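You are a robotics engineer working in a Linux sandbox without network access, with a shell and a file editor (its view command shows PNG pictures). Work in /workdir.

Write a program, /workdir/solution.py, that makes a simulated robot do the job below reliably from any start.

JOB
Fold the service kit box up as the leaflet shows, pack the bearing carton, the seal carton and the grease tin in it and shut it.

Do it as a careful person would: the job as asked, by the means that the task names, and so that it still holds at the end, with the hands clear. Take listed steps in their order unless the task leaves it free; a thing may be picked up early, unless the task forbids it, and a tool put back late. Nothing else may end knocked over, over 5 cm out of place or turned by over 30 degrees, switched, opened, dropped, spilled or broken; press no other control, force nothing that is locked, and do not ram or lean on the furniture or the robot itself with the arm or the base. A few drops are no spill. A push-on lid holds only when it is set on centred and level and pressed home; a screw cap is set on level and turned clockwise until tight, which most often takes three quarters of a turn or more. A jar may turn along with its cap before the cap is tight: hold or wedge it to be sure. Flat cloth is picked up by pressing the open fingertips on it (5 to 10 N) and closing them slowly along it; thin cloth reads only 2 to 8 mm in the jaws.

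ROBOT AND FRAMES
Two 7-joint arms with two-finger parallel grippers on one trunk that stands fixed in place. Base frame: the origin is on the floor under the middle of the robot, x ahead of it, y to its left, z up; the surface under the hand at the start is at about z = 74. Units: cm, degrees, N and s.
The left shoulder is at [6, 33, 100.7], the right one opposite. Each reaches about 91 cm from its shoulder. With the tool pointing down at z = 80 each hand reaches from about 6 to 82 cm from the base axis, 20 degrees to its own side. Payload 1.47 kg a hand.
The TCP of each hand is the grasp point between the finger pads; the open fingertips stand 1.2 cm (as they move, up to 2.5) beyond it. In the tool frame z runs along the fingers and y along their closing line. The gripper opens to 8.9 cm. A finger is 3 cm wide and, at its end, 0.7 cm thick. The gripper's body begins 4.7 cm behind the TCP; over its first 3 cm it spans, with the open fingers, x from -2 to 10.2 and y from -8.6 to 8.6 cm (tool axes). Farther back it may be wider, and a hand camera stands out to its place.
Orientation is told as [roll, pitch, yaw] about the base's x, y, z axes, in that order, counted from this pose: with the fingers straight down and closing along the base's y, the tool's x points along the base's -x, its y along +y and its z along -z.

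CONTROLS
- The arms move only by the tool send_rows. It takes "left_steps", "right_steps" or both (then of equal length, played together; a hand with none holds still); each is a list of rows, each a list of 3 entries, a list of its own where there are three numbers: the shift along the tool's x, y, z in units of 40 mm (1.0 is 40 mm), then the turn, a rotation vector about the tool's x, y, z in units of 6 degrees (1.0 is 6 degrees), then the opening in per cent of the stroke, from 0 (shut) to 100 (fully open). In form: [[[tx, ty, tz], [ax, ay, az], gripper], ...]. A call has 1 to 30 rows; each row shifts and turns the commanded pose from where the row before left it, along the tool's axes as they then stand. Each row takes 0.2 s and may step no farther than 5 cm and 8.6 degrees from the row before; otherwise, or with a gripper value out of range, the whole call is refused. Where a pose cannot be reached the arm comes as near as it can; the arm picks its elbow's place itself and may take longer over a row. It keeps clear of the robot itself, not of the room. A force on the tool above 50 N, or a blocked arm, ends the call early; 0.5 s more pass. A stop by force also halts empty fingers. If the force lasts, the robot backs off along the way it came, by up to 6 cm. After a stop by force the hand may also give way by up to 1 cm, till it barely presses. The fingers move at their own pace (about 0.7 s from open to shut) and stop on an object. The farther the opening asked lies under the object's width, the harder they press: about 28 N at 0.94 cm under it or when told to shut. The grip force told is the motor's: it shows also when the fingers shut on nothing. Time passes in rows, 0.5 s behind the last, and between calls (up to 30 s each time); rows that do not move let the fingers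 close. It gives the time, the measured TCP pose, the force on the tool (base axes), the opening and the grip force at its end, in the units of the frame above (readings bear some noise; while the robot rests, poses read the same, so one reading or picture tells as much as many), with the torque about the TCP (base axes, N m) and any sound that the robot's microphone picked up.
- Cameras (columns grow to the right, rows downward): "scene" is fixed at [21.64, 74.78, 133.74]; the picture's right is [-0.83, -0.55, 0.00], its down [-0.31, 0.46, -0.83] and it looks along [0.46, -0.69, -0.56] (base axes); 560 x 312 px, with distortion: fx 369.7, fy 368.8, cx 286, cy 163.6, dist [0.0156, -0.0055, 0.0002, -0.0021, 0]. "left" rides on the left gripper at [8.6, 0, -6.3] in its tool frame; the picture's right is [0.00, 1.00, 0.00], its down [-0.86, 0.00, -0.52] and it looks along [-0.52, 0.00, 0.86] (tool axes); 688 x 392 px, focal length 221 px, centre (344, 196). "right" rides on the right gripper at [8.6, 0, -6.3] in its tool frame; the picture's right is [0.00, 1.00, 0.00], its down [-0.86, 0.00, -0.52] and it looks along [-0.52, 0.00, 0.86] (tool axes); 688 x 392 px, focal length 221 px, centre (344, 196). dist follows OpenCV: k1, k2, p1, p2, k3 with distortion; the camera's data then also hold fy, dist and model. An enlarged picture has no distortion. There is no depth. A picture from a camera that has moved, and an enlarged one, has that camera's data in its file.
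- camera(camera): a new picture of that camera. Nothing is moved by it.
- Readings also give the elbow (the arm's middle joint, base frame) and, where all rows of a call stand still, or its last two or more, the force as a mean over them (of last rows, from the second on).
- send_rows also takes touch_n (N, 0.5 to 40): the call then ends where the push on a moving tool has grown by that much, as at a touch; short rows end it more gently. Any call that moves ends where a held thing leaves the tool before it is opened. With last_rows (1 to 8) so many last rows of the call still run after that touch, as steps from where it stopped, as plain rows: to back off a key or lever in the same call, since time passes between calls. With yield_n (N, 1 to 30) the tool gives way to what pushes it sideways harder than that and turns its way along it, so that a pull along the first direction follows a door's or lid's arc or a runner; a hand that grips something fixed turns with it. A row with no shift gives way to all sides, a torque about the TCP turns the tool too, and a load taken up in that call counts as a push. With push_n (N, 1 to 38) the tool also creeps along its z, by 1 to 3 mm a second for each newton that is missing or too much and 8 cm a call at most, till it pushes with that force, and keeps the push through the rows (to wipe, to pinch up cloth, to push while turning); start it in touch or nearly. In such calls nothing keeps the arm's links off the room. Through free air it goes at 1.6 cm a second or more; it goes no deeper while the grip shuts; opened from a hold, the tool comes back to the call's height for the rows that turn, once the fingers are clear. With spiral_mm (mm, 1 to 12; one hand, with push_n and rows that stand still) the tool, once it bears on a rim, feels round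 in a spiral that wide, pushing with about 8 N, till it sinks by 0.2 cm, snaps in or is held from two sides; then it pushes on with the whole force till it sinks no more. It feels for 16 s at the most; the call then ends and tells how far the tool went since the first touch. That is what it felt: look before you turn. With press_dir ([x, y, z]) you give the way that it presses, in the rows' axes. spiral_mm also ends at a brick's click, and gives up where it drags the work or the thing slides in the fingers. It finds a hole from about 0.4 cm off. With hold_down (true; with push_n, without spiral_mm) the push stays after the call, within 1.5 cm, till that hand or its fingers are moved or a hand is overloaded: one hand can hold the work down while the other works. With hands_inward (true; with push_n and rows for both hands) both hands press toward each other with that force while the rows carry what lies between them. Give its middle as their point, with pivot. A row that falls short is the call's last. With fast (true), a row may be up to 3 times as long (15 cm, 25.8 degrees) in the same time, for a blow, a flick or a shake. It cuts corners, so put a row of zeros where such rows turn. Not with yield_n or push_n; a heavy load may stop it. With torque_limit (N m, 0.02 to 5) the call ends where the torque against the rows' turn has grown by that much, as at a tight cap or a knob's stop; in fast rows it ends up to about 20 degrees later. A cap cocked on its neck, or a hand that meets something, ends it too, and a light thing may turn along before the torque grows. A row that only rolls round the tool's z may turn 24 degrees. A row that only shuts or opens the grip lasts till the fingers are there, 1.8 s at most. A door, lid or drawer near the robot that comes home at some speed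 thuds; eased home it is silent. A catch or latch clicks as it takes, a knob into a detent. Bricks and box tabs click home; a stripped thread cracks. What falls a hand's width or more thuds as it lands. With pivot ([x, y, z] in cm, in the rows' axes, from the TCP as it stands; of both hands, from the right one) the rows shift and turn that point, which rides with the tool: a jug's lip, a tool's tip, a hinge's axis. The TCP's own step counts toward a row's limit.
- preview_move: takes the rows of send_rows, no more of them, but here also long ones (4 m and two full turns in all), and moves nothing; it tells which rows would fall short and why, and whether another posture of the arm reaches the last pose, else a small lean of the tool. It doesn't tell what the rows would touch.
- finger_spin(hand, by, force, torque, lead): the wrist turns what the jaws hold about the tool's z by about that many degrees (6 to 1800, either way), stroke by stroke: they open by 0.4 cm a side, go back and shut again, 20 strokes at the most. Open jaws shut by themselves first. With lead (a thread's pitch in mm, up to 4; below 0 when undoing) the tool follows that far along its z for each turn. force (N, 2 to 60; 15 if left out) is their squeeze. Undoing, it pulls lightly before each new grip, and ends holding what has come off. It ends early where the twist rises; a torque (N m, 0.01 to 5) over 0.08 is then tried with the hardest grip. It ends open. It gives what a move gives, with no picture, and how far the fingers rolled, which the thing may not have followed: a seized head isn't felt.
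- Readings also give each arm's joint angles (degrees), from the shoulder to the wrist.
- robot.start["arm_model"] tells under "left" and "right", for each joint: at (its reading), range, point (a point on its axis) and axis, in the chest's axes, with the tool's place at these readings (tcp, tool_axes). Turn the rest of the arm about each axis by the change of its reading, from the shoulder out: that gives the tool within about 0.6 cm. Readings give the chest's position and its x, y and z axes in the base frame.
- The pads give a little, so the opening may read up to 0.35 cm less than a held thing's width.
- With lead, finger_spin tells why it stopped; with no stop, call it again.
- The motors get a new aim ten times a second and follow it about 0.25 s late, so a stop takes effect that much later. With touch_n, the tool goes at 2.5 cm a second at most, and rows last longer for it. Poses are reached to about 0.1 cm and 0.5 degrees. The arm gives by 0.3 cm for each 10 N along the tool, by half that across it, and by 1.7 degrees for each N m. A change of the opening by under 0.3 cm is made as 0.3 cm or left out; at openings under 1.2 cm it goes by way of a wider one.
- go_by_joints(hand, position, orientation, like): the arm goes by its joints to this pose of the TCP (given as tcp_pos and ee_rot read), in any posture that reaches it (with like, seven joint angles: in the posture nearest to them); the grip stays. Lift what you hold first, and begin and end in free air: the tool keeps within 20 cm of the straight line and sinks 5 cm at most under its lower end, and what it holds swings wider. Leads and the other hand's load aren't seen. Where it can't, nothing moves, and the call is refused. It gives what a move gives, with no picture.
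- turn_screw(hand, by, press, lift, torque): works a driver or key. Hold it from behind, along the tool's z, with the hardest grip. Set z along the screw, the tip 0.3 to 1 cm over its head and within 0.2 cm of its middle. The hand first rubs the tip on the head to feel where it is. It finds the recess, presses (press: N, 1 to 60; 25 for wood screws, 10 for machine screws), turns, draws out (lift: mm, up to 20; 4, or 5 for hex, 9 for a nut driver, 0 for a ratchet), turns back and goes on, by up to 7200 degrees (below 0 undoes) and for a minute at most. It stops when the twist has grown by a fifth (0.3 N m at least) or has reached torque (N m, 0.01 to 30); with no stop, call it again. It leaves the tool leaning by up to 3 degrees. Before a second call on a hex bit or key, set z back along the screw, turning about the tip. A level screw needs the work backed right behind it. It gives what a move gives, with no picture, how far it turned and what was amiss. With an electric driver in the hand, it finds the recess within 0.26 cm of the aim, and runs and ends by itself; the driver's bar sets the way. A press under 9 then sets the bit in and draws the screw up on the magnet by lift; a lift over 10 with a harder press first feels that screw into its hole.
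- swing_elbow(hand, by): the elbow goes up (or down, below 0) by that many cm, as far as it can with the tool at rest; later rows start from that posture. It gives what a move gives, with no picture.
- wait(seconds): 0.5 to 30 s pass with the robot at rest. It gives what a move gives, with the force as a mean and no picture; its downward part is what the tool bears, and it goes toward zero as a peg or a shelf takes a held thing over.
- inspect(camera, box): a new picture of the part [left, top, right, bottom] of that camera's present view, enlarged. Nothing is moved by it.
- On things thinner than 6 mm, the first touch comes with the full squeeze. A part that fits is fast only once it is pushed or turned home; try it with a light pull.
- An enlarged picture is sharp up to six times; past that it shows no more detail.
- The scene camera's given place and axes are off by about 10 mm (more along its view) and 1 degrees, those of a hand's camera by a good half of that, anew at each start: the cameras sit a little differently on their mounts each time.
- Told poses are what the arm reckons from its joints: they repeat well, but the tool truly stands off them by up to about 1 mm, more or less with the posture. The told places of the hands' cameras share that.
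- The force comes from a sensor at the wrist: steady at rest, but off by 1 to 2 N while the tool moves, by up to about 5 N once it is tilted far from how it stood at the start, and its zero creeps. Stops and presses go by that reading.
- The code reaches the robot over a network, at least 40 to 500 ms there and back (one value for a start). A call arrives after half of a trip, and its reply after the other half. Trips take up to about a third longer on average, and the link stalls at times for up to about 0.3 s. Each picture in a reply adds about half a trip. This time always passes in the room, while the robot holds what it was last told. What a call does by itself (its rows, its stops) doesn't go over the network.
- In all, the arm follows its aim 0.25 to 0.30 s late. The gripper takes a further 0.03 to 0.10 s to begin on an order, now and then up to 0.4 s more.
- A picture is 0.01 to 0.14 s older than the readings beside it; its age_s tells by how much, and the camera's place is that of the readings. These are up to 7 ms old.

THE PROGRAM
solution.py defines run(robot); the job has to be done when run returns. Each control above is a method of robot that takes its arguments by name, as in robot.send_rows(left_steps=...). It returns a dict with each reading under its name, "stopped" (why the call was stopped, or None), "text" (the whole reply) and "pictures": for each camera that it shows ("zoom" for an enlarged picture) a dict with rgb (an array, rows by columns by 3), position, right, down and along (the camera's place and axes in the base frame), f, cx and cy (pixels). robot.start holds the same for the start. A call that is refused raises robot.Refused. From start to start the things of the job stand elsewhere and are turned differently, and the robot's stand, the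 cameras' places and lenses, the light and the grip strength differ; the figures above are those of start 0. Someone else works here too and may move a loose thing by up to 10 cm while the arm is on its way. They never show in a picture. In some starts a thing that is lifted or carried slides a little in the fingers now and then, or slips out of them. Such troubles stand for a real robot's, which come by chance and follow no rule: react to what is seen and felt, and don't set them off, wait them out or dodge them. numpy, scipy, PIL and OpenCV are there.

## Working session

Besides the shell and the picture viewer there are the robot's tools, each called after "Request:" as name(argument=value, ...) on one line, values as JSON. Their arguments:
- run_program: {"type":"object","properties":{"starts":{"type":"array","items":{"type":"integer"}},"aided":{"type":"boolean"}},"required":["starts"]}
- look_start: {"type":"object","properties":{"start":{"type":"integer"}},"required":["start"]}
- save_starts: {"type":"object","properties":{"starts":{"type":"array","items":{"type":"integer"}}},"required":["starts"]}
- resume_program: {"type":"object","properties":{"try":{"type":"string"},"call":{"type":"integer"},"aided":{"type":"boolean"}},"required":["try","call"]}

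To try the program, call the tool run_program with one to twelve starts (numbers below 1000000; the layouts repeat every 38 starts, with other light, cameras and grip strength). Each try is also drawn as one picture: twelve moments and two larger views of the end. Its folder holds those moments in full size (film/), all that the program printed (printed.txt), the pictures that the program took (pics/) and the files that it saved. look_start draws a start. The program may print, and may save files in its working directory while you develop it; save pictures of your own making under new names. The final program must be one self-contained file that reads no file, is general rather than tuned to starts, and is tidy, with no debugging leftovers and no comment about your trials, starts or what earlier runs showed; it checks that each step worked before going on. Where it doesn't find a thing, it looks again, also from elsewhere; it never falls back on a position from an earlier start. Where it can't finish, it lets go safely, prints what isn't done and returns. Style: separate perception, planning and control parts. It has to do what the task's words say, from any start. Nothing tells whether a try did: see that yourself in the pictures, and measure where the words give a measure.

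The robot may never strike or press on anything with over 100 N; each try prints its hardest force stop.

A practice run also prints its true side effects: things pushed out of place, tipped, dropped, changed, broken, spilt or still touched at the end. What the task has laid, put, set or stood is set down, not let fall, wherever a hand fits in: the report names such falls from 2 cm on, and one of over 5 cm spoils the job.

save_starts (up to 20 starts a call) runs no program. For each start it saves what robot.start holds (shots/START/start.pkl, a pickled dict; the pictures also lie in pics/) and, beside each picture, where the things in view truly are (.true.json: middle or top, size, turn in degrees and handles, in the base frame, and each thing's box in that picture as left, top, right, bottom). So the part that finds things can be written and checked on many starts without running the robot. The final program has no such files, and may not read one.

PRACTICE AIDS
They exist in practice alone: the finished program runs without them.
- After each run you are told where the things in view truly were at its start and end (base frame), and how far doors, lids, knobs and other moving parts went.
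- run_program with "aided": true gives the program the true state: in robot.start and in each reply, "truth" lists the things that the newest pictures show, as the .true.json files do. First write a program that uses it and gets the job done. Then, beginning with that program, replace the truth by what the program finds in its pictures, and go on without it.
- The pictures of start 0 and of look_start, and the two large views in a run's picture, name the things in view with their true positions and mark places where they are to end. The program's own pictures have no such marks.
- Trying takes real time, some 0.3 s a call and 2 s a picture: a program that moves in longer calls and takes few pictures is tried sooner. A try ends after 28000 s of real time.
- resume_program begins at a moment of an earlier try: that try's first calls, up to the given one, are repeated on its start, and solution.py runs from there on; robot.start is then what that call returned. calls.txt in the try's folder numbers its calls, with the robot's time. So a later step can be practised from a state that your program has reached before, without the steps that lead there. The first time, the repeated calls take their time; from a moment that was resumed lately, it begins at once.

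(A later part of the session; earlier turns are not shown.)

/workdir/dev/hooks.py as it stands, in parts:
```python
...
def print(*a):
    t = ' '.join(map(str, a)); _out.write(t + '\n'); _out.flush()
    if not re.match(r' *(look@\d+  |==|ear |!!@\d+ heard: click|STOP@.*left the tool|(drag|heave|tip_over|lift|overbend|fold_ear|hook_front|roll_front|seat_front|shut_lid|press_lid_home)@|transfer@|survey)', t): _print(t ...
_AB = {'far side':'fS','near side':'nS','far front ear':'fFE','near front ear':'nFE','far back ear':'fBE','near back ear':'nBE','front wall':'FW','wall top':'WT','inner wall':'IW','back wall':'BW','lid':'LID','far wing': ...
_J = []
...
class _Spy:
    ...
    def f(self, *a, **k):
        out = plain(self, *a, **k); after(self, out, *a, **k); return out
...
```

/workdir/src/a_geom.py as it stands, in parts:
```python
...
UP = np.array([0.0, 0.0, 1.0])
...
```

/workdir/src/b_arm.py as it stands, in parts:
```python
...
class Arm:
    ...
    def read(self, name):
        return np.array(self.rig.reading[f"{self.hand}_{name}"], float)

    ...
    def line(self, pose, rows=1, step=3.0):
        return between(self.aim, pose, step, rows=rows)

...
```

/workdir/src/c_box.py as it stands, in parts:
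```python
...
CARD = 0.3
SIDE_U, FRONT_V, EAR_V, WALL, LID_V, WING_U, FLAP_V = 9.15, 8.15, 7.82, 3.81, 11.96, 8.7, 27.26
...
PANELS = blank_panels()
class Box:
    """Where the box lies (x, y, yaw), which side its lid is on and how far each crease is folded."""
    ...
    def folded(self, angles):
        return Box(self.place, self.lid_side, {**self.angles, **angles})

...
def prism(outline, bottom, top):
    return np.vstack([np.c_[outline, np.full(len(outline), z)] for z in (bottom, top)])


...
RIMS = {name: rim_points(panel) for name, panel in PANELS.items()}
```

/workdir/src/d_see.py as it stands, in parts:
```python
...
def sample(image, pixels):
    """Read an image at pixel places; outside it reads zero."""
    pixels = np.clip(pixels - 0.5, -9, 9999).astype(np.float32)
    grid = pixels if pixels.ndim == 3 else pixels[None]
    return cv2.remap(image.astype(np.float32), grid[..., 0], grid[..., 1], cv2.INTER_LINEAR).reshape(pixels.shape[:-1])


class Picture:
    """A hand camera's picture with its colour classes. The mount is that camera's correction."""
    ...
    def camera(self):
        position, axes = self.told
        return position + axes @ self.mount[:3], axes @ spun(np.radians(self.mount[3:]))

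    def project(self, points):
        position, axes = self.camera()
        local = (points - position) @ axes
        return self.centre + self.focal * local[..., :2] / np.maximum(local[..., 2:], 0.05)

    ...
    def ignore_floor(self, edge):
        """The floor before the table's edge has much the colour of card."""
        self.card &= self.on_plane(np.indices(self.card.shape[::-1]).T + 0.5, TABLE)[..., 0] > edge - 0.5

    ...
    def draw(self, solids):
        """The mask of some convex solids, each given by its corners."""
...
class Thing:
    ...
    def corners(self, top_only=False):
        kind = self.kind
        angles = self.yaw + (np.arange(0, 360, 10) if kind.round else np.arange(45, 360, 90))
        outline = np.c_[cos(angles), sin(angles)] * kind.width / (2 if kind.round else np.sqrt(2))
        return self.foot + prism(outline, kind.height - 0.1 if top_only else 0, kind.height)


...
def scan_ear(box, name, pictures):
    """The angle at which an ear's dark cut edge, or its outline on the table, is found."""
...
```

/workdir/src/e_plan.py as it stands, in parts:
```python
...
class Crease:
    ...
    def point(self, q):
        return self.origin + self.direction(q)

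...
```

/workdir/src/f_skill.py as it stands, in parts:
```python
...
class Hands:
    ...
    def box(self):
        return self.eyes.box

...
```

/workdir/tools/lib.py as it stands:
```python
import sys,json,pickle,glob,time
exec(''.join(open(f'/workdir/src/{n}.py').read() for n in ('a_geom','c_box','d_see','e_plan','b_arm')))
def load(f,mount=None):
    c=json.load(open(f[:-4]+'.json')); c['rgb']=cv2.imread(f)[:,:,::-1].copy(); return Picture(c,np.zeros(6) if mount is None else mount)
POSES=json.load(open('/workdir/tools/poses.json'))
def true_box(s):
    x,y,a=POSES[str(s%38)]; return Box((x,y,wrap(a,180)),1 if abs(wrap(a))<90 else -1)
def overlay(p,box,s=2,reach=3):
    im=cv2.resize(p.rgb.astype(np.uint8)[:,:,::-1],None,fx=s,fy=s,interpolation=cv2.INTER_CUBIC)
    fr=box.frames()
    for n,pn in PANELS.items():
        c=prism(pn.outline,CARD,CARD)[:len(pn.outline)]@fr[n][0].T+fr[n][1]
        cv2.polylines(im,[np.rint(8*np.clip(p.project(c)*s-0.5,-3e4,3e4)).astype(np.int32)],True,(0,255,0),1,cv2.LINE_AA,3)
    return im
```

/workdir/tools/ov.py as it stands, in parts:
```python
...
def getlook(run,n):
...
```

View /workdir/v/m.png

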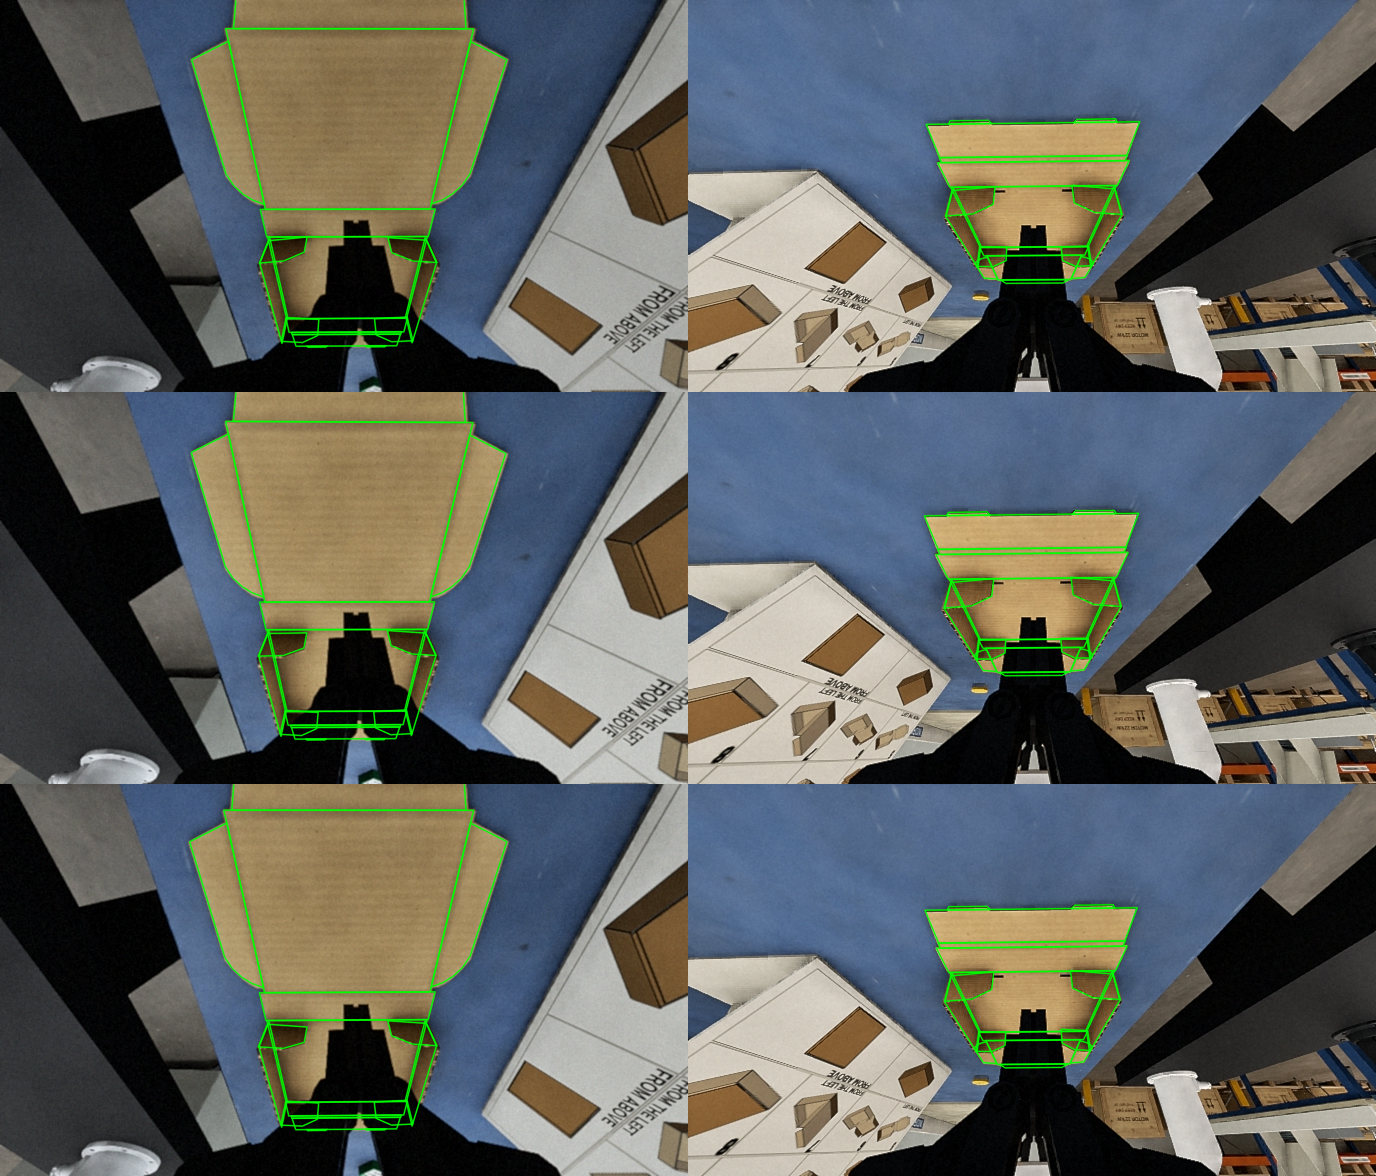

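```bash
cd /workdir && cat > /tmp/t19.py <<'E'
exec(open('/workdir/tools/ov.py').read().split("if __name__")[0])
rows=[]
for a in sys.argv[1:]:
    run,n=a.split(':'); b,t,P,_=getlook(run,n); row=[]
    for p in P:
        c=p.project(t.point(0,0,2)); 
        e=min((1,-1),key=lambda e:np.linalg.norm(p.camera()[0]-t.point(0,8*e,2)))
        c=p.project(t.point(0,8*e,2)).astype(int)
        im=p.rgb.astype(np.uint8)[max(c[1]-45,0):,max(c[0]-115,0):][:90,:230,::-1]
        row.append(cv2.resize(im,(690,270),interpolation=cv2.INTER_CUBIC))
    rows.append(np.hstack(row))
cv2.imwrite('/workdir/v/m.png',np.vstack(rows))
E
python3 /tmp/t19.py 064_start7:221 064_start7:237 064_start7:269 064_start7:317
```

```text
(no output)
```

View /workdir/v/m.png

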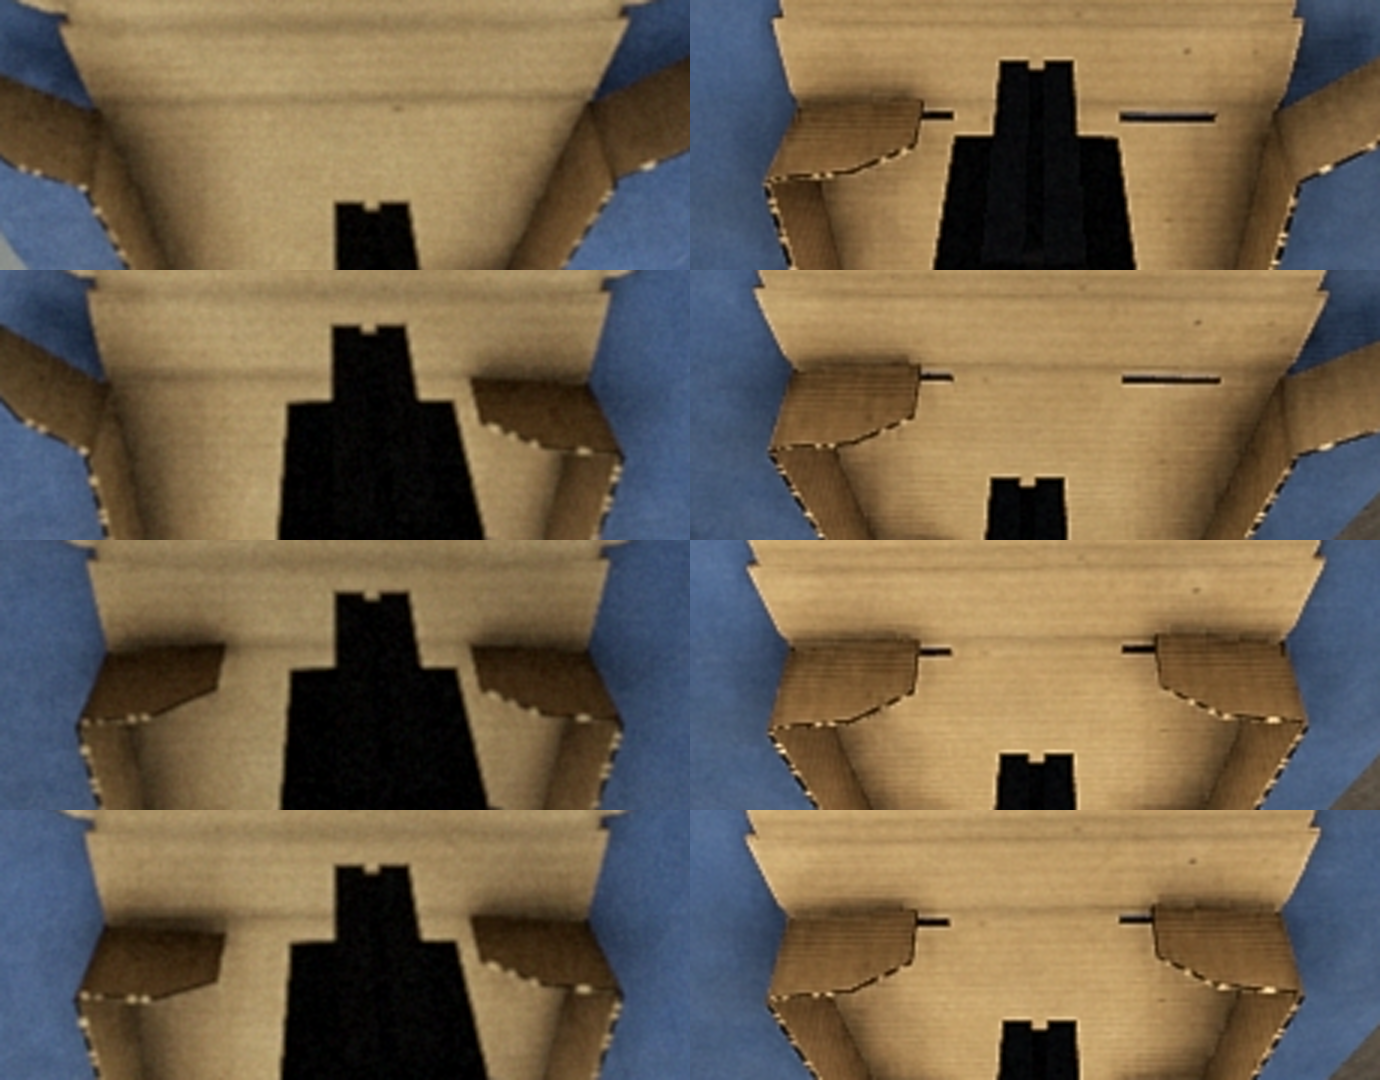

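```bash
cd /workdir && cat > /tmp/t20.py <<'E'
exec(open('/workdir/tools/ov.py').read().split("if __name__")[0])
AB={'fFE':'far front ear','nFE':'near front ear','fBE':'far back ear','nBE':'near back ear'}
D=[]
for d in sorted(glob.glob('/workdir/runs/0[56]*_*')):
    run=d.split('/')[-1]
    try: dev=open(d+'/dev.txt').read()
    except: continue
    looks=sorted(int(f[-8:-4]) for f in glob.glob(d+'/look*'))
    for n,ab in re.findall(r'fold_ear@(\d+).*?\n(?:.*\n)*?  ear (\w+)=',dev):
        try:
            n=min(l for l in looks if l>int(n)); b,t,P,_=getlook(run,n)
        except Exception as e: continue
        if t is None: continue
        for p in P: p.ignore_floor(25)
        D.append((run,n,AB[ab],b.place,b.lid_side,b.angles,t.angles,[(dict(position=p.told[0],right=p.told[1][:,0],down=p.told[1][:,1],along=p.told[1][:,2],f=p.focal,cx=p.centre[0],cy=p.centre[1],rgb=p.rgb.astype(np.uint8)),p.mount) for p in P]))
pickle.dump(D,open('/tmp/ears.pkl','wb')); print(len(D)); print(sorted(round(d[6][d[2]]) for d in D))
E
python3 /tmp/t20.py
```

```text
95
[73, 73, 73, 76, 78, 78, 79, 79, 79, 80, 80, 81, 81, 81, 81, 81, 81, 82, 82, 82, 82, 82, 82, 82, 82, 82, 82, 82, 82, 82, 82, 82, 82, 82, 83, 83, 83, 83, 83, 83, 83, 84, 84, 84, 84, 84, 84, 84, 84, 85, 85, 85, 85, 85, 85, 85, 85, 86, 86, 86, 86, 86, 86, 86, 86, 86, 86, 86, 86, 87, 87, 87, 87, 87, 87, 87, 87, 87, 88, 88, 89, 89, 89, 90, 90, 90, 90, 90, 90, 90, 91, 91, 94, 95, 97]
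```

```bash
cd /workdir && cat > /tmp/t21.py <<'E'
exec(open('/workdir/tools/lib.py').read())
def scan_ear2(box, name, pictures, mode=0, full=False):
    flat, normals = RIMS[name]
    free = (np.abs(flat[:, 0]) > 9.6) & (np.abs(flat[:, 1]) > EAR_V + 0.8)
    flat, normals = flat[free] + UP * CARD / 2, normals[free]
    angles, scores = np.arange(-64, 101, 2.0), 0
    frames = [box.folded({name: angle}).frames()[name] for angle in angles]
    edges = np.array([[(flat + step * normals) @ matrix.T + shift for matrix, shift in frames] for step in (0, 0.05)])
    tang = np.array([(flat + 0.05 * np.cross(UP, normals)) @ matrix.T + shift for matrix, shift in frames])
    for picture in pictures:
        on, beyond = picture.project(edges)
        across = (picture.project(tang) - on)[..., ::-1] * (1, -1)
        across /= np.linalg.norm(across, axis=-1, keepdims=True) + 1e-9
        across *= np.sign(((beyond - on) * across).sum(-1, keepdims=True))
        red = cv2.GaussianBlur(picture.rgb[..., 0], (0, 0), 0.8)
        inner, mid, outer = (sample(red, on + step * across) for step in (-2.5, 0, 2.5))
        card = sample(picture.card, on - 2.5 * across)
        if mode == 0: sc = np.abs(np.log((inner + 10) / (outer + 10))) * card * (outer > 18)
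        if mode == 1: sc = np.maximum(np.log((outer + 10) / (inner + 10)), 0) * card + sample(picture.table, on + 2.5 * across) * card * 0.5
        if mode == 2: sc = (np.maximum(np.log((outer + 10) / (np.minimum(inner, mid) + 10)), 0) + sample(picture.table, on + 2.5 * across) * 0.5) * card
        scores = scores + np.sqrt(np.minimum(sc, 0.5)).mean(1)
    return (angles, scores) if full else angles[np.argmax(scores)]
D=pickle.load(open('/tmp/ears.pkl','rb'))
res={}
for run,n,name,place,ls,ang,ta,pics in D:
    P=[Picture(*p) for p in pics]
    for p in P: p.ignore_floor(25)
    b=Box(place,ls,ang)
    for k in [k for k in PANELS if 'ear' in k.split() and k.split()[0]==name.split()[0]]:
        res.setdefault('old',[]).append((scan_ear(b,k,P),ta[k],run,n,k))
        for m in (0,1,2): res.setdefault(m,[]).append((scan_ear2(b,k,P,m),ta[k],run,n,k))
for m,r in res.items():
    e=np.array([a[0]-a[1] for a in r]); print(m,len(e),'rms',np.sqrt(np.mean(e**2)).round(1),'med',np.median(e).round(1),'90%',np.percentile(abs(e),90).round(1),[(int(a[0]),round(a[1]),a[2],a[3],a[4]) for a in r if abs(a[0]-a[1])>14][:8])
E
python3 /tmp/t21.py
```

```text
old 190 rms 27.8 med 0.6 90% 59.6 [(38, 87, '062_start0', 276, 'far back ear'), (24, -45, '062_start0', 292, 'near back ear'), (62, 87, '062_start0', 308, 'near back ear'), (2, -45, '062_start10', 237, 'far back ear'), (100, 78, '062_start10', 253, 'far back ear'), (26, -45, '062_start10', 269, 'near back ear'), (32, 78, '062_start10', 285, 'near back ear'), (24, -45, '062_start15', 176, 'far back ear')]
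0 190 rms 20.9 med 0.2 90% 37.4 [(38, 91, '062_start0', 324, 'near back ear'), (62, 79, '062_start10', 237, 'far front ear'), (26, 81, '062_start10', 269, 'near front ear'), (26, 78, '062_start10', 285, 'near back ear'), (22, 89, '062_start26', 272, 'near front ear'), (54, 90, '062_start26', 272, 'near back ear'), (100, 85, '062_start4', 236, 'far front ear'), (26, 83, '062_start4', 252, 'far back ear')]
1 190 rms 33.1 med -3.1 90% 64.0 [(22, 87, '062_start0', 276, 'far front ear'), (24, 91, '062_start0', 324, 'near back ear'), (24, 78, '062_start10', 253, 'far back ear'), (18, 81, '062_start10', 285, 'near front ear'), (26, 78, '062_start10', 285, 'near back ear'), (24, 90, '062_start15', 192, 'far front ear'), (24, 90, '062_start15', 208, 'far front ear'), (20, 90, '062_start15', 240, 'near front ear')]
2 190 rms 30.4 med -2.8 90% 63.2 [(22, 87, '062_start0', 276, 'far front ear'), (24, 91, '062_start0', 324, 'near back ear'), (24, 78, '062_start10', 253, 'far back ear'), (26, 78, '062_start10', 285, 'near back ear'), (24, 90, '062_start15', 192, 'far front ear'), (24, 90, '062_start15', 208, 'far front ear'), (24, 87, '062_start23', 343, 'near front ear'), (28, 87, '062_start23', 343, 'near back ear')]
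```

```bash
cd /workdir && cat > /tmp/t22.py <<'E'
exec(open('/tmp/t21.py').read().split("res={}")[0])
rows=[]
for a in sys.argv[1:]:
    r,nn,k=a.split(':'); k=k.replace('_',' ')
    run,n,name,place,ls,ang,ta,pics=[d for d in D if d[0]==r and d[1]==int(nn)][0]
    P=[Picture(*p) for p in pics]; b=Box(place,ls,ang); row=[]
    print(a,{x:(round(ang[x]),round(ta[x])) for x in ('far side','near side',k)})
    for p in P:
        p.ignore_floor(25)
        an,sc=scan_ear2(b,k,[p],0,True)
        s=4; im=cv2.resize(p.rgb.astype(np.uint8)[:,:,::-1],None,fx=s,fy=s,interpolation=cv2.INTER_CUBIC)
        for g,col in ((ta[k],(0,255,0)),(an[sc.argmax()],(0,0,255))):
            m,sh=b.folded({k:g}).frames()[k]; c=prism(PANELS[k].outline,.15,.15)[:5]@m.T+sh
            cv2.polylines(im,[np.rint(p.project(c)*s).astype(np.int32)],True,col,1,cv2.LINE_AA)
        c=(p.project(c.mean(0))*s).astype(int); im=cv2.copyMakeBorder(im,300,300,300,300,0)[c[1]+150:,c[0]+100:][:300,:400]
        pl=np.full((300,250,3),255,np.uint8); cv2.polylines(pl,[np.c_[(an+64)*1.5,300-sc*400].astype(np.int32)],False,(0,0,0)); cv2.line(pl,(int((ta[k]+64)*1.5),0),(int((ta[k]+64)*1.5),300),(0,200,0))
        row+=[cv2.resize(im,(400,300)),pl]
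    rows.append(np.hstack(row))
cv2.imwrite('/workdir/v/m.png',np.vstack(rows))
E
python3 /tmp/t22.py 062_start0:324:near_back_ear 062_start10:269:near_front_ear 062_start10:285:near_back_ear 062_start26:272:near_front_ear
```

```text
062_start0:324:near_back_ear {'far side': (91, 91), 'near side': (92, 91), 'near back ear': (62, 91)}
062_start10:269:near_front_ear {'far side': (92, 91), 'near side': (91, 91), 'near front ear': (-46, 81)}
062_start10:285:near_back_ear {'far side': (92, 91), 'near side': (92, 91), 'near back ear': (-43, 78)}
062_start26:272:near_front_ear {'far side': (92, 91), 'near side': (92, 91), 'near front ear': (132, 89)}
```

View /workdir/v/m.png

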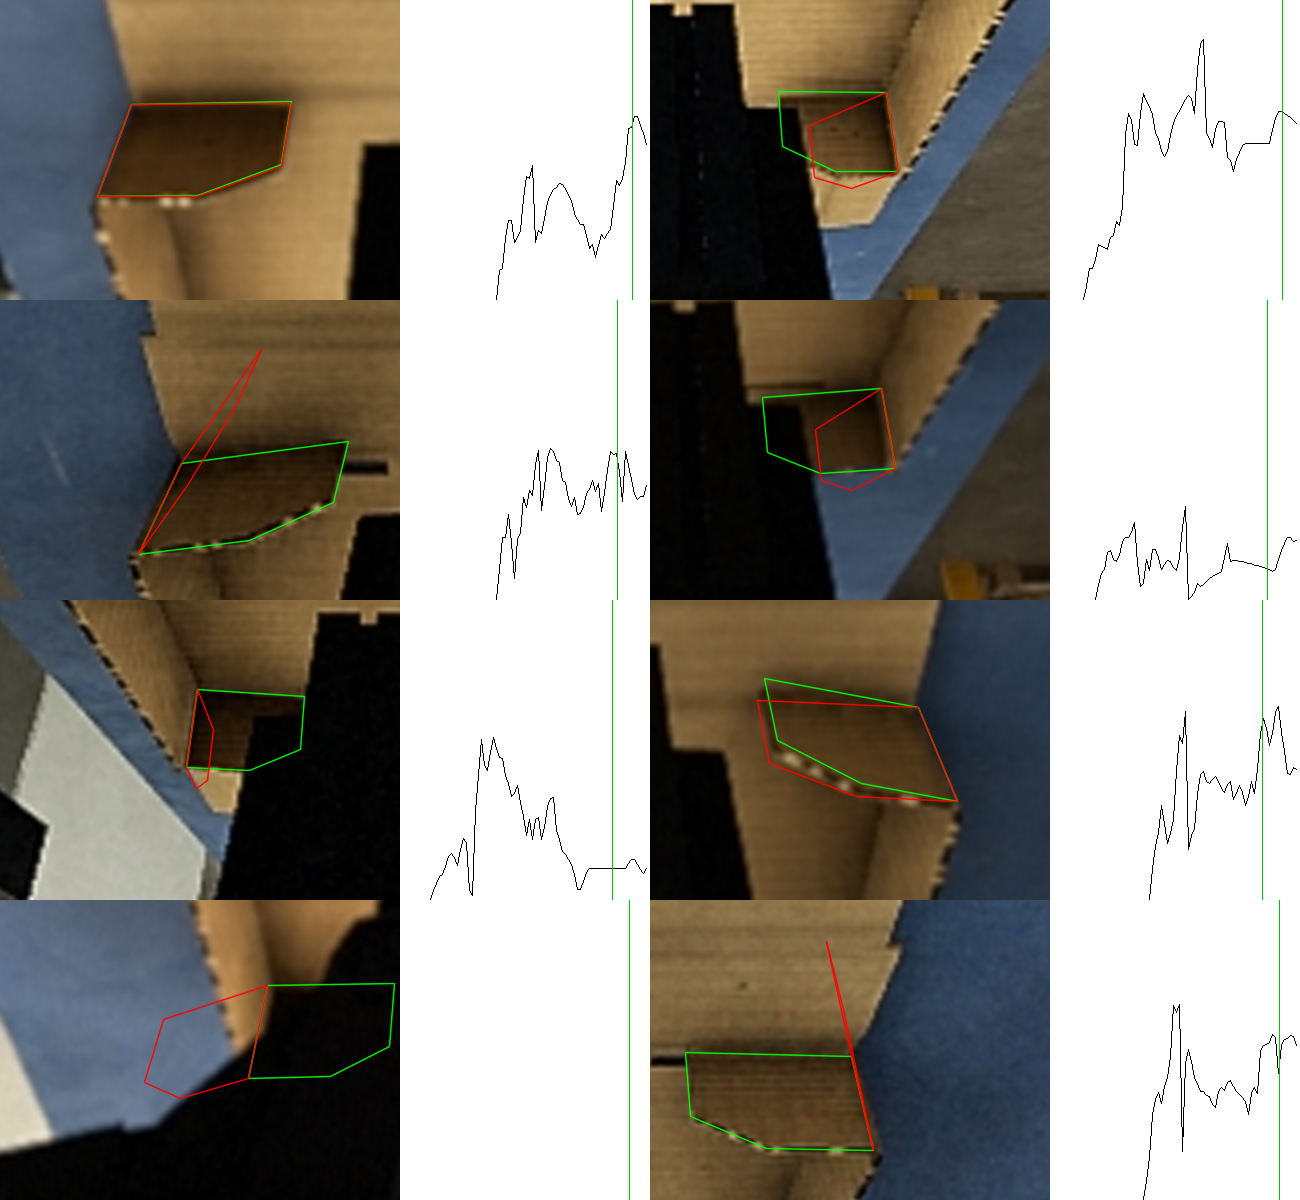

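```bash
cd /workdir && cat > /tmp/t21.py <<'E'
exec(open('/workdir/tools/lib.py').read())
def scan_ear2(box, name, pictures, mode=0, full=False):
    hinge = box.corners()[name].mean(0)
    picture = min(pictures, key=lambda p: np.linalg.norm(p.camera()[0] - hinge))
    red = picture.rgb[..., 0]
    shade = red / np.median(red[picture.card])
    disc = cv2.getStructuringElement(cv2.MORPH_ELLIPSE, (11, 11))
    dark = 1 - red / (cv2.morphologyEx(red, cv2.MORPH_CLOSE, disc) + 10)
    dark *= cv2.dilate(np.uint8(picture.card), np.ones((5, 5))) * ~picture.table * (cv2.blur(red, (9, 9)) > 30)
    dark = cv2.GaussianBlur(dark, (0, 0), 1.2)
    flat = RIMS[name][0]
    flat = flat[(np.abs(flat[:, 0]) > 11.8) & (np.abs(flat[:, 1]) > EAR_V + 0.8)] + UP * CARD / 2
    angles, scores = np.arange(-64, 101, 2.0), []
    brown = cv2.morphologyEx(np.uint8(picture.card), cv2.MORPH_CLOSE, np.ones((3, 3))) > 0
    for angle in angles:
        b = box.folded({name: angle}); m, s = b.frames()[name]
        face = picture.draw([prism(PANELS[name].outline, 0, CARD) @ m.T + s]) > 0
        ring = (cv2.dilate(np.uint8(face), np.ones((7, 7))) > face)
        if mode == 0: sc = (np.clip((0.8 - shade) * 5, -1, 1) * picture.card - picture.table)[face].sum() / 1000
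        if mode in (1, 2):
            like = np.where(picture.card, np.clip((0.85 - shade) * 4, -1, 1), 0) - picture.table
            sc = like[face].sum() / 1000
            if mode == 2: sc += 2 * np.sqrt(sample(dark, picture.project(flat @ m.T + s))).mean()
        if mode == 3:
            like = np.where(picture.card, np.clip(1 - shade, -0.2, 0.6), 0) - 0.3 * picture.table
            sc = (like[face].mean() - like[ring].mean()) * np.sqrt(face.sum()) / 30 if face.any() else -1
        if mode == 4:
            like = np.where(picture.card, np.clip(1 - shade, -0.2, 0.6), 0) - 0.3 * picture.table
            sc = (like[face].mean() - like[ring].mean()) * np.sqrt(face.sum()) / 30 + np.sqrt(sample(dark, picture.project(flat @ m.T + s))).mean() if face.any() else -1
        scores.append(sc)
    scores = np.array(scores)
    return (angles, scores) if full else angles[np.argmax(scores)]
D=pickle.load(open('/tmp/ears.pkl','rb'))
res={}
for run,n,name,place,ls,ang,ta,pics in D:
    if run<'062': continue
    P=[Picture(*p) for p in pics]
    for p in P: p.ignore_floor(25)
    b=Box(place,ls,ang)
    for k in [k for k in PANELS if 'ear' in k.split() and k.split()[0]==name.split()[0]]:
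        res.setdefault('old',[]).append((scan_ear(b,k,P),ta[k],run,n,k))
        for m in (0,1,2,3,4): res.setdefault(m,[]).append((scan_ear2(b,k,P,m),ta[k],run,n,k))
for m,r in res.items():
    e=np.array([a[0]-a[1] for a in r]); print(m,len(e),'rms',np.sqrt(np.mean(e**2)).round(1),'med',np.median(e).round(1),'90%',np.percentile(abs(e),90).round(1),[(int(a[0]),round(a[1]),a[2],a[3],a[4]) for a in r if abs(a[0]-a[1])>14][:8])
E
python3 /tmp/t21.py
```

```text
old 190 rms 27.8 med 0.6 90% 59.6 [(38, 87, '062_start0', 276, 'far back ear'), (24, -45, '062_start0', 292, 'near back ear'), (62, 87, '062_start0', 308, 'near back ear'), (2, -45, '062_start10', 237, 'far back ear'), (100, 78, '062_start10', 253, 'far back ear'), (26, -45, '062_start10', 269, 'near back ear'), (32, 78, '062_start10', 285, 'near back ear'), (24, -45, '062_start15', 176, 'far back ear')]
0 190 rms 26.3 med -4.1 90% 18.6 [(62, 79, '062_start10', 237, 'far front ear'), (58, 79, '062_start10', 253, 'far front ear'), (100, 78, '062_start10', 253, 'far back ear'), (100, -45, '062_start10', 269, 'near back ear'), (100, 78, '062_start10', 285, 'near back ear'), (-62, -45, '062_start23', 277, 'far back ear'), (100, -45, '062_start23', 321, 'near back ear'), (100, -45, '062_start4', 268, 'near back ear')]
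1 190 rms 32.3 med -3.8 90% 17.9 [(52, 79, '062_start10', 237, 'far front ear'), (58, 79, '062_start10', 253, 'far front ear'), (100, 78, '062_start10', 253, 'far back ear'), (100, -45, '062_start10', 269, 'near back ear'), (100, 78, '062_start10', 285, 'near back ear'), (-62, -45, '062_start23', 277, 'far back ear'), (100, -45, '062_start23', 321, 'near back ear'), (98, 83, '062_start4', 252, 'far back ear')]
2 190 rms 27.4 med -1.0 90% 11.7 [(100, -45, '062_start10', 269, 'near back ear'), (100, -45, '062_start23', 321, 'near back ear'), (100, -45, '062_start4', 268, 'near back ear'), (24, -45, '063_start16', 302, 'near back ear'), (22, -45, '063_start24', 218, 'near back ear'), (22, -45, '063_start30', 204, 'near back ear'), (100, -45, '063_start61', 355, 'near back ear'), (100, 82, '064_start18', 241, 'far back ear')]
3 190 rms 13.0 med -4.4 90% 21.7 [(68, 87, '062_start0', 260, 'far front ear'), (20, 79, '062_start10', 253, 'far front ear'), (98, 81, '062_start10', 285, 'near front ear'), (68, 90, '062_start15', 176, 'far front ear'), (74, 90, '062_start15', 224, 'near front ear'), (-62, -45, '062_start23', 277, 'far back ear'), (70, 90, '062_start26', 224, 'far front ear'), (70, 90, '062_start26', 240, 'far front ear')]
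4 190 rms 10.0 med -1.8 90% 8.7 [(28, 87, '062_start26', 240, 'far back ear'), (24, -45, '063_start16', 302, 'near back ear'), (22, -45, '063_start24', 218, 'near back ear'), (96, 76, '063_start53', 197, 'far back ear'), (50, 85, '063_start9', 233, 'far front ear'), (100, 82, '063_start9', 255, 'far back ear'), (50, 84, '064_start19', 211, 'far front ear')]
```

```bash
cd /workdir && sed -i "s/and k.split()\[0\]==name.split()\[0\]\]/and k.split()[1]==name.split()[1]]/; s/for m in (0,1,2,3,4)/for m in (2,4)/" /tmp/t21.py && python3 /tmp/t21.py
```

```text
old 190 rms 19.3 med 1.2 90% 27.3 [(38, 87, '062_start0', 276, 'far back ear'), (-18, -45, '062_start0', 276, 'near back ear'), (36, 87, '062_start0', 308, 'far back ear'), (62, 87, '062_start0', 308, 'near back ear'), (30, 87, '062_start0', 324, 'far back ear'), (100, 78, '062_start10', 253, 'far back ear'), (100, 78, '062_start10', 285, 'far back ear'), (32, 78, '062_start10', 285, 'near back ear')]
2 190 rms 35.7 med 0.7 90% 61.2 [(58, -45, '062_start0', 260, 'near front ear'), (20, -45, '062_start10', 237, 'near front ear'), (100, -45, '062_start10', 253, 'near back ear'), (100, 78, '062_start10', 285, 'far back ear'), (66, -45, '062_start23', 277, 'near front ear'), (100, -45, '062_start23', 299, 'near back ear'), (66, -45, '062_start26', 224, 'near front ear'), (100, -45, '062_start4', 252, 'near back ear')]
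4 190 rms 14.2 med -0.8 90% 7.1 [(28, 87, '062_start26', 240, 'far back ear'), (54, 87, '062_start26', 272, 'far back ear'), (54, -45, '063_start24', 186, 'near front ear'), (16, -45, '063_start24', 202, 'near back ear'), (96, 76, '063_start53', 197, 'far back ear'), (50, 85, '063_start9', 233, 'far front ear'), (68, -45, '063_start9', 233, 'near front ear'), (100, 82, '063_start9', 255, 'far back ear')]
```

```bash
cd /workdir && sed -i 's/scan_ear2(b,k,\[p\],0,True)/scan_ear2(b,k,[p],4,True)/; s/300-sc\*400/200-sc*200/' /tmp/t22.py && python3 /tmp/t22.py 062_start26:240:far_back_ear 063_start24:186:near_front_ear 063_start9:233:near_front_ear 063_start9:233:far_front_ear
```

```text
062_start26:240:far_back_ear {'far side': (91, 91), 'near side': (96, 96), 'far back ear': (-44, 87)}
063_start24:186:near_front_ear {'far side': (92, 91), 'near side': (98, 96), 'near front ear': (-44, -45)}
063_start9:233:near_front_ear {'far side': (83, 91), 'near side': (99, 96), 'near front ear': (-44, -45)}
063_start9:233:far_front_ear {'far side': (83, 91), 'near side': (99, 96), 'far front ear': (-49, 85)}
```

View /workdir/v/m.png

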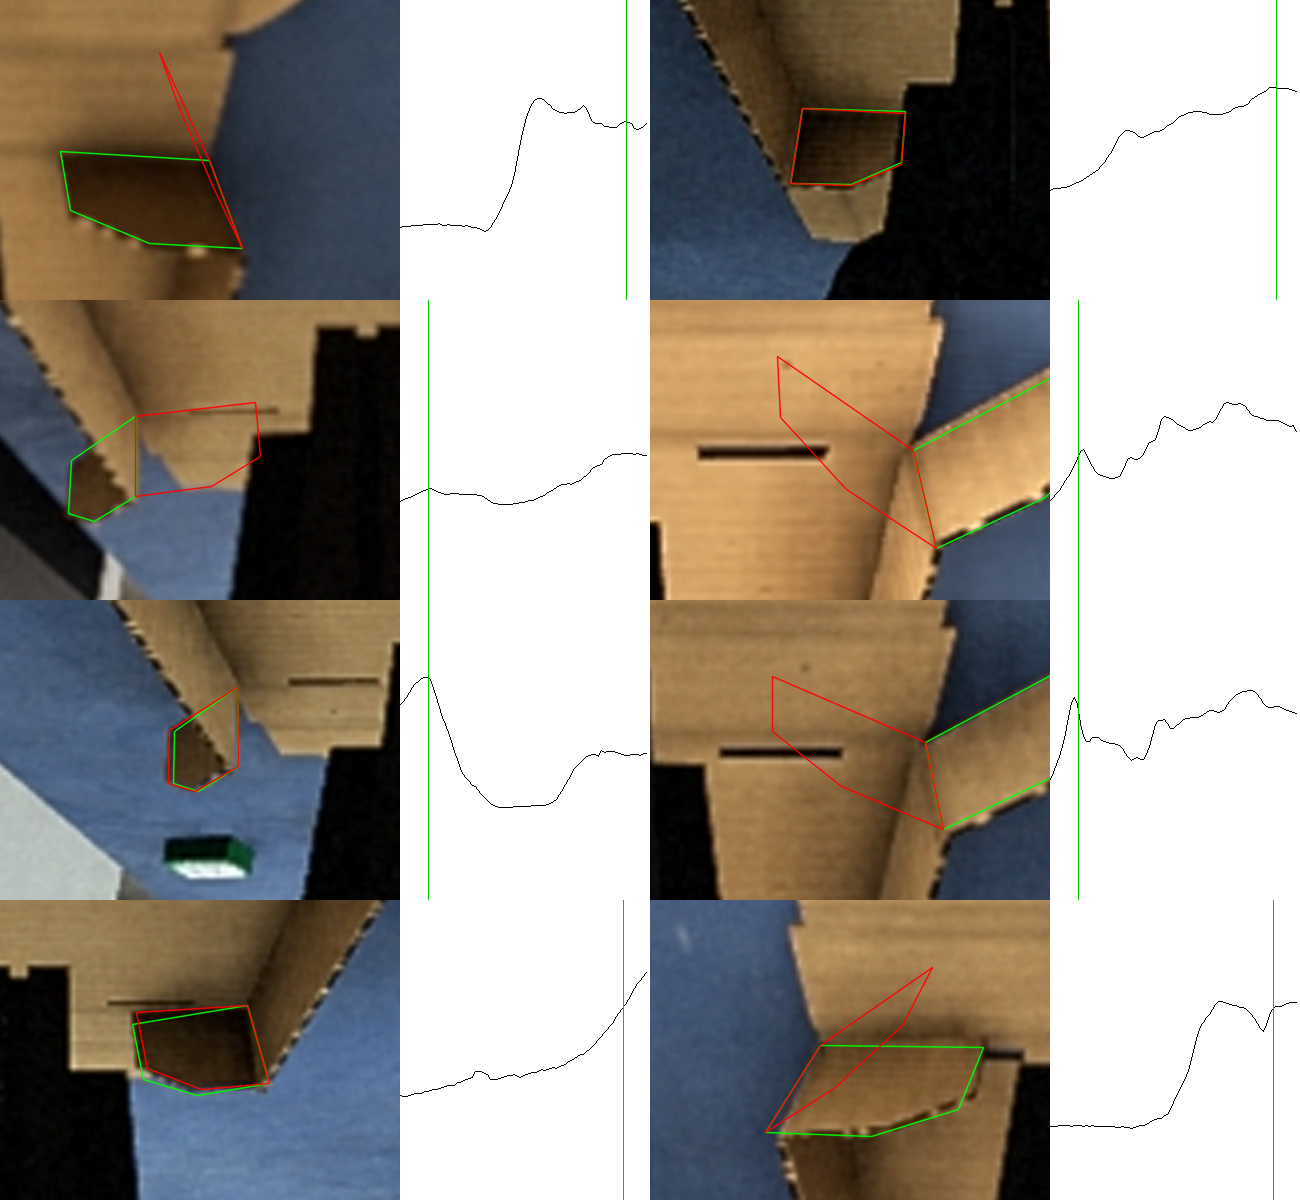

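```bash
cd /workdir && cat > /tmp/t21.py <<'E'
exec(open('/workdir/tools/lib.py').read())
def parts(box, name, pictures):
    flat = RIMS[name][0]
    flat = flat[(np.abs(flat[:, 0]) > 11.8) & (np.abs(flat[:, 1]) > EAR_V + 0.8)] + UP * CARD / 2
    angles = np.arange(-64, 101, 4.0); out=[]
    rest = [c for n, c in box.corners().items() if n != name]
    for picture in pictures:
        red = picture.rgb[..., 0]
        shade = red / np.median(red[picture.card])
        disc = cv2.getStructuringElement(cv2.MORPH_ELLIPSE, (11, 11))
        dark = 1 - red / (cv2.morphologyEx(red, cv2.MORPH_CLOSE, disc) + 10)
        dark *= cv2.dilate(np.uint8(picture.card), np.ones((5, 5))) * ~picture.table * (cv2.blur(red, (9, 9)) > 30)
        dark = cv2.GaussianBlur(dark, (0, 0), 1.2)
        free = picture.draw(rest) == 0
        brown = (picture.rgb[...,0] > 1.25*picture.rgb[...,2] + 3)
        like = np.where(brown, np.clip(1 - shade, -0.2, 0.6), 0)
        o=[]
        for angle in angles:
            b = box.folded({name: angle}); m, s = b.frames()[name]
            c = prism(PANELS[name].outline, 0, CARD) @ m.T + s
            scale = (picture.focal/np.linalg.norm(c.mean(0)-picture.camera()[0]))**2
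            face = picture.draw([c]) > 0
            ring = (cv2.dilate(np.uint8(face), np.ones((7, 7))) > face)
            n=max(face.sum(),1)
            o.append(((np.float32(picture.card)-picture.table)[face&free].sum()/scale, (like[face].sum()/n - like[ring].sum()/max(ring.sum(),1)) * np.sqrt(n/scale), np.sqrt(sample(dark, picture.project(flat @ m.T + s))).mean(), (like-0.25*brown)[face].sum()/scale))
        out.append(o)
    return np.array(out)
D=pickle.load(open('/tmp/ears.pkl','rb'))
R=[]
for run,n,name,place,ls,ang,ta,pics in D:
    P=[Picture(*p) for p in pics]
    for p in P: p.ignore_floor(25)
    b=Box(place,ls,ang)
    P.sort(key=lambda p: np.linalg.norm(p.camera()[0] - b.corners()[name].mean(0)))
    for k in [k for k in PANELS if 'ear' in k.split() and k.split()[1]==name.split()[1]]:
        R.append((parts(b,k,P),ta[k],run,n,k,k==name))
pickle.dump(R,open('/tmp/earparts.pkl','wb'))
E
python3 /tmp/t21.py; cat > /tmp/t23.py <<'E'
import pickle,numpy as np,itertools
R=pickle.load(open('/tmp/earparts.pkl','rb')); A=np.arange(-64,101,4.0); T=np.array([r[1] for r in R])
print(set(r[0].shape for r in R))
X=np.array([r[0] for r in R])
out=[]
for w in itertools.product((0.1,0.3,1),(0,0.5,1),(0,2,4,8),(0,0.3,1),(0,0.5,1,2)):
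    S=X[:,0]@np.array(w[:4])+w[4]*X[:,1]@np.array(w[:4]); e=A[S.argmax(1)]
    out.append((int(((e>64)!=(T>64)).sum()),round(float(np.sqrt(np.mean((e-T)**2))),1),w))
for o in sorted(out)[:15]: print(o)
E
python3 /tmp/t23.py
```

```text
{(2, 42, 4)}
(0, 3.5, (0.3, 1, 2, 0, 0.5))
(0, 3.5, (1, 1, 2, 0, 0.5))
(0, 3.7, (1, 1, 4, 0.3, 0.5))
(0, 3.7, (1, 1, 8, 1, 0.5))
(0, 3.8, (0.3, 1, 2, 0.3, 1))
(0, 3.8, (1, 0.5, 2, 0.3, 0.5))
(0, 3.8, (1, 1, 2, 0.3, 1))
(0, 3.9, (1, 0, 4, 1, 1))
(0, 3.9, (1, 0.5, 4, 0, 0))
(0, 3.9, (1, 0.5, 4, 0.3, 0.5))
(0, 3.9, (1, 0.5, 8, 1, 0.5))
(0, 3.9, (1, 1, 4, 1, 1))
(0, 3.9, (1, 1, 8, 0, 0))
(0, 4.0, (1, 0, 2, 0.3, 0.5))
(0, 4.0, (1, 0.5, 4, 1, 1))
```

```bash
cd /workdir && cat >> /tmp/t23.py <<'E'
print()
for w in itertools.product((1,),(0,),(0,2,3,4,6,8),(0.3,0.5,1),(0.5,1)):
    S=X[:,0]@np.array(w[:4])+w[4]*X[:,1]@np.array(w[:4]); e=A[S.argmax(1)]
    m=(S[:,A>64].max(1)-S[:,A<56].max(1))
    print(int(((e>64)!=(T>64)).sum()),round(float(np.sqrt(np.mean((e-T)**2))),1),w, np.sort(m[T>64])[:3].round(2), np.median(m[T>64]).round(2), np.sort(m[T<0])[-2:].round(1))
E
python3 /tmp/t23.py | tail -36
```

```text
2 4.8 (1, 0, 0, 0.3, 0.5) [0.05 0.12 0.21] 0.75 [-6.2 -5.3]
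0 4.9 (1, 0, 0, 0.3, 1) [0.22 0.33 0.43] 1.04 [-7.1 -6.6]
2 4.7 (1, 0, 0, 0.5, 0.5) [0.01 0.1  0.24] 1.13 [-6.6 -5.3]
1 4.8 (1, 0, 0, 0.5, 1) [0.22 0.36 0.5 ] 1.55 [-8. -7.]
2 4.6 (1, 0, 0, 1, 0.5) [-0.1   0.05  0.33] 2.17 [-7.7 -5.1]
1 4.6 (1, 0, 0, 1, 1) [0.21 0.43 0.68] 2.79 [-10.2  -7.8]
0 4.0 (1, 0, 2, 0.3, 0.5) [0.06 0.34 0.52] 0.93 [-5.6 -4.5]
0 4.7 (1, 0, 2, 0.3, 1) [0.27 0.53 0.64] 1.21 [-6.4 -5.6]
1 4.3 (1, 0, 2, 0.5, 0.5) [-0.05  0.32  0.61] 1.35 [-6.  -4.5]
0 4.1 (1, 0, 2, 0.5, 1) [0.23 0.56 0.89] 1.79 [-7.3 -6. ]
1 4.5 (1, 0, 2, 1, 0.5) [-0.19  0.28  0.68] 2.36 [-7.1 -4.3]
1 4.2 (1, 0, 2, 1, 1) [0.21 0.65 1.12] 3.1 [-9.5 -6.7]
0 4.4 (1, 0, 3, 0.3, 0.5) [0.15 0.45 0.56] 1.01 [-5.2 -4.1]
0 5.0 (1, 0, 3, 0.3, 1) [0.39 0.62 0.67] 1.34 [-6. -5.]
0 3.9 (1, 0, 3, 0.5, 0.5) [0.01 0.42 0.8 ] 1.49 [-5.7 -4.1]
0 4.3 (1, 0, 3, 0.5, 1) [0.31 0.67 1.02] 1.92 [-6.9 -5.4]
1 4.6 (1, 0, 3, 1, 0.5) [-0.23  0.36  0.88] 2.45 [-6.8 -3.9]
0 4.0 (1, 0, 3, 1, 1) [0.22 0.78 1.36] 3.27 [-9.2 -6.2]
0 4.4 (1, 0, 4, 0.3, 0.5) [0.24 0.57 0.61] 1.1 [-4.9 -3.7]
0 5.2 (1, 0, 4, 0.3, 1) [0.5  0.63 0.69] 1.47 [-5.6 -4.5]
0 4.1 (1, 0, 4, 0.5, 0.5) [0.1  0.53 0.89] 1.55 [-5.4 -3.7]
0 4.7 (1, 0, 4, 0.5, 1) [0.43 0.78 1.09] 2.05 [-6.5 -4.9]
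1 4.6 (1, 0, 4, 1, 0.5) [-0.21  0.44  1.08] 2.58 [-6.5 -3.5]
0 3.9 (1, 0, 4, 1, 1) [0.28 0.89 1.59] 3.48 [-8.8 -5.7]
0 4.6 (1, 0, 6, 0.3, 0.5) [0.41 0.5  0.53] 1.29 [-4.3 -2.9]
0 5.5 (1, 0, 6, 0.3, 1) [0.43 0.53 0.55] 1.73 [-4.9 -3.5]
0 4.3 (1, 0, 6, 0.5, 0.5) [0.28 0.74 0.99] 1.72 [-4.8 -2.8]
0 5.1 (1, 0, 6, 0.5, 1) [0.65 0.99 1.09] 2.31 [-5.8 -3.9]
1 4.6 (1, 0, 6, 1, 0.5) [-0.06  0.64  1.42] 2.78 [-5.9 -2.6]
0 4.2 (1, 0, 6, 1, 1) [0.48 1.11 1.86] 3.69 [-8.1 -4.7]
0 4.9 (1, 0, 8, 0.3, 0.5) [0.3  0.36 0.39] 1.5 [-3.6 -2.1]
0 5.9 (1, 0, 8, 0.3, 1) [0.17 0.31 0.35] 2.02 [-4.2 -2.5]
0 4.4 (1, 0, 8, 0.5, 0.5) [0.45 0.95 1.04] 1.89 [-4.1 -2. ]
0 5.3 (1, 0, 8, 0.5, 1) [0.85 0.96 1.11] 2.55 [-5.1 -2.8]
0 4.9 (1, 0, 8, 1, 0.5) [0.11 0.85 1.67] 2.94 [-5.2 -1.8]
0 4.7 (1, 0, 8, 1, 1) [0.69 1.33 2.13] 3.9 [-7.4 -3.6]
```

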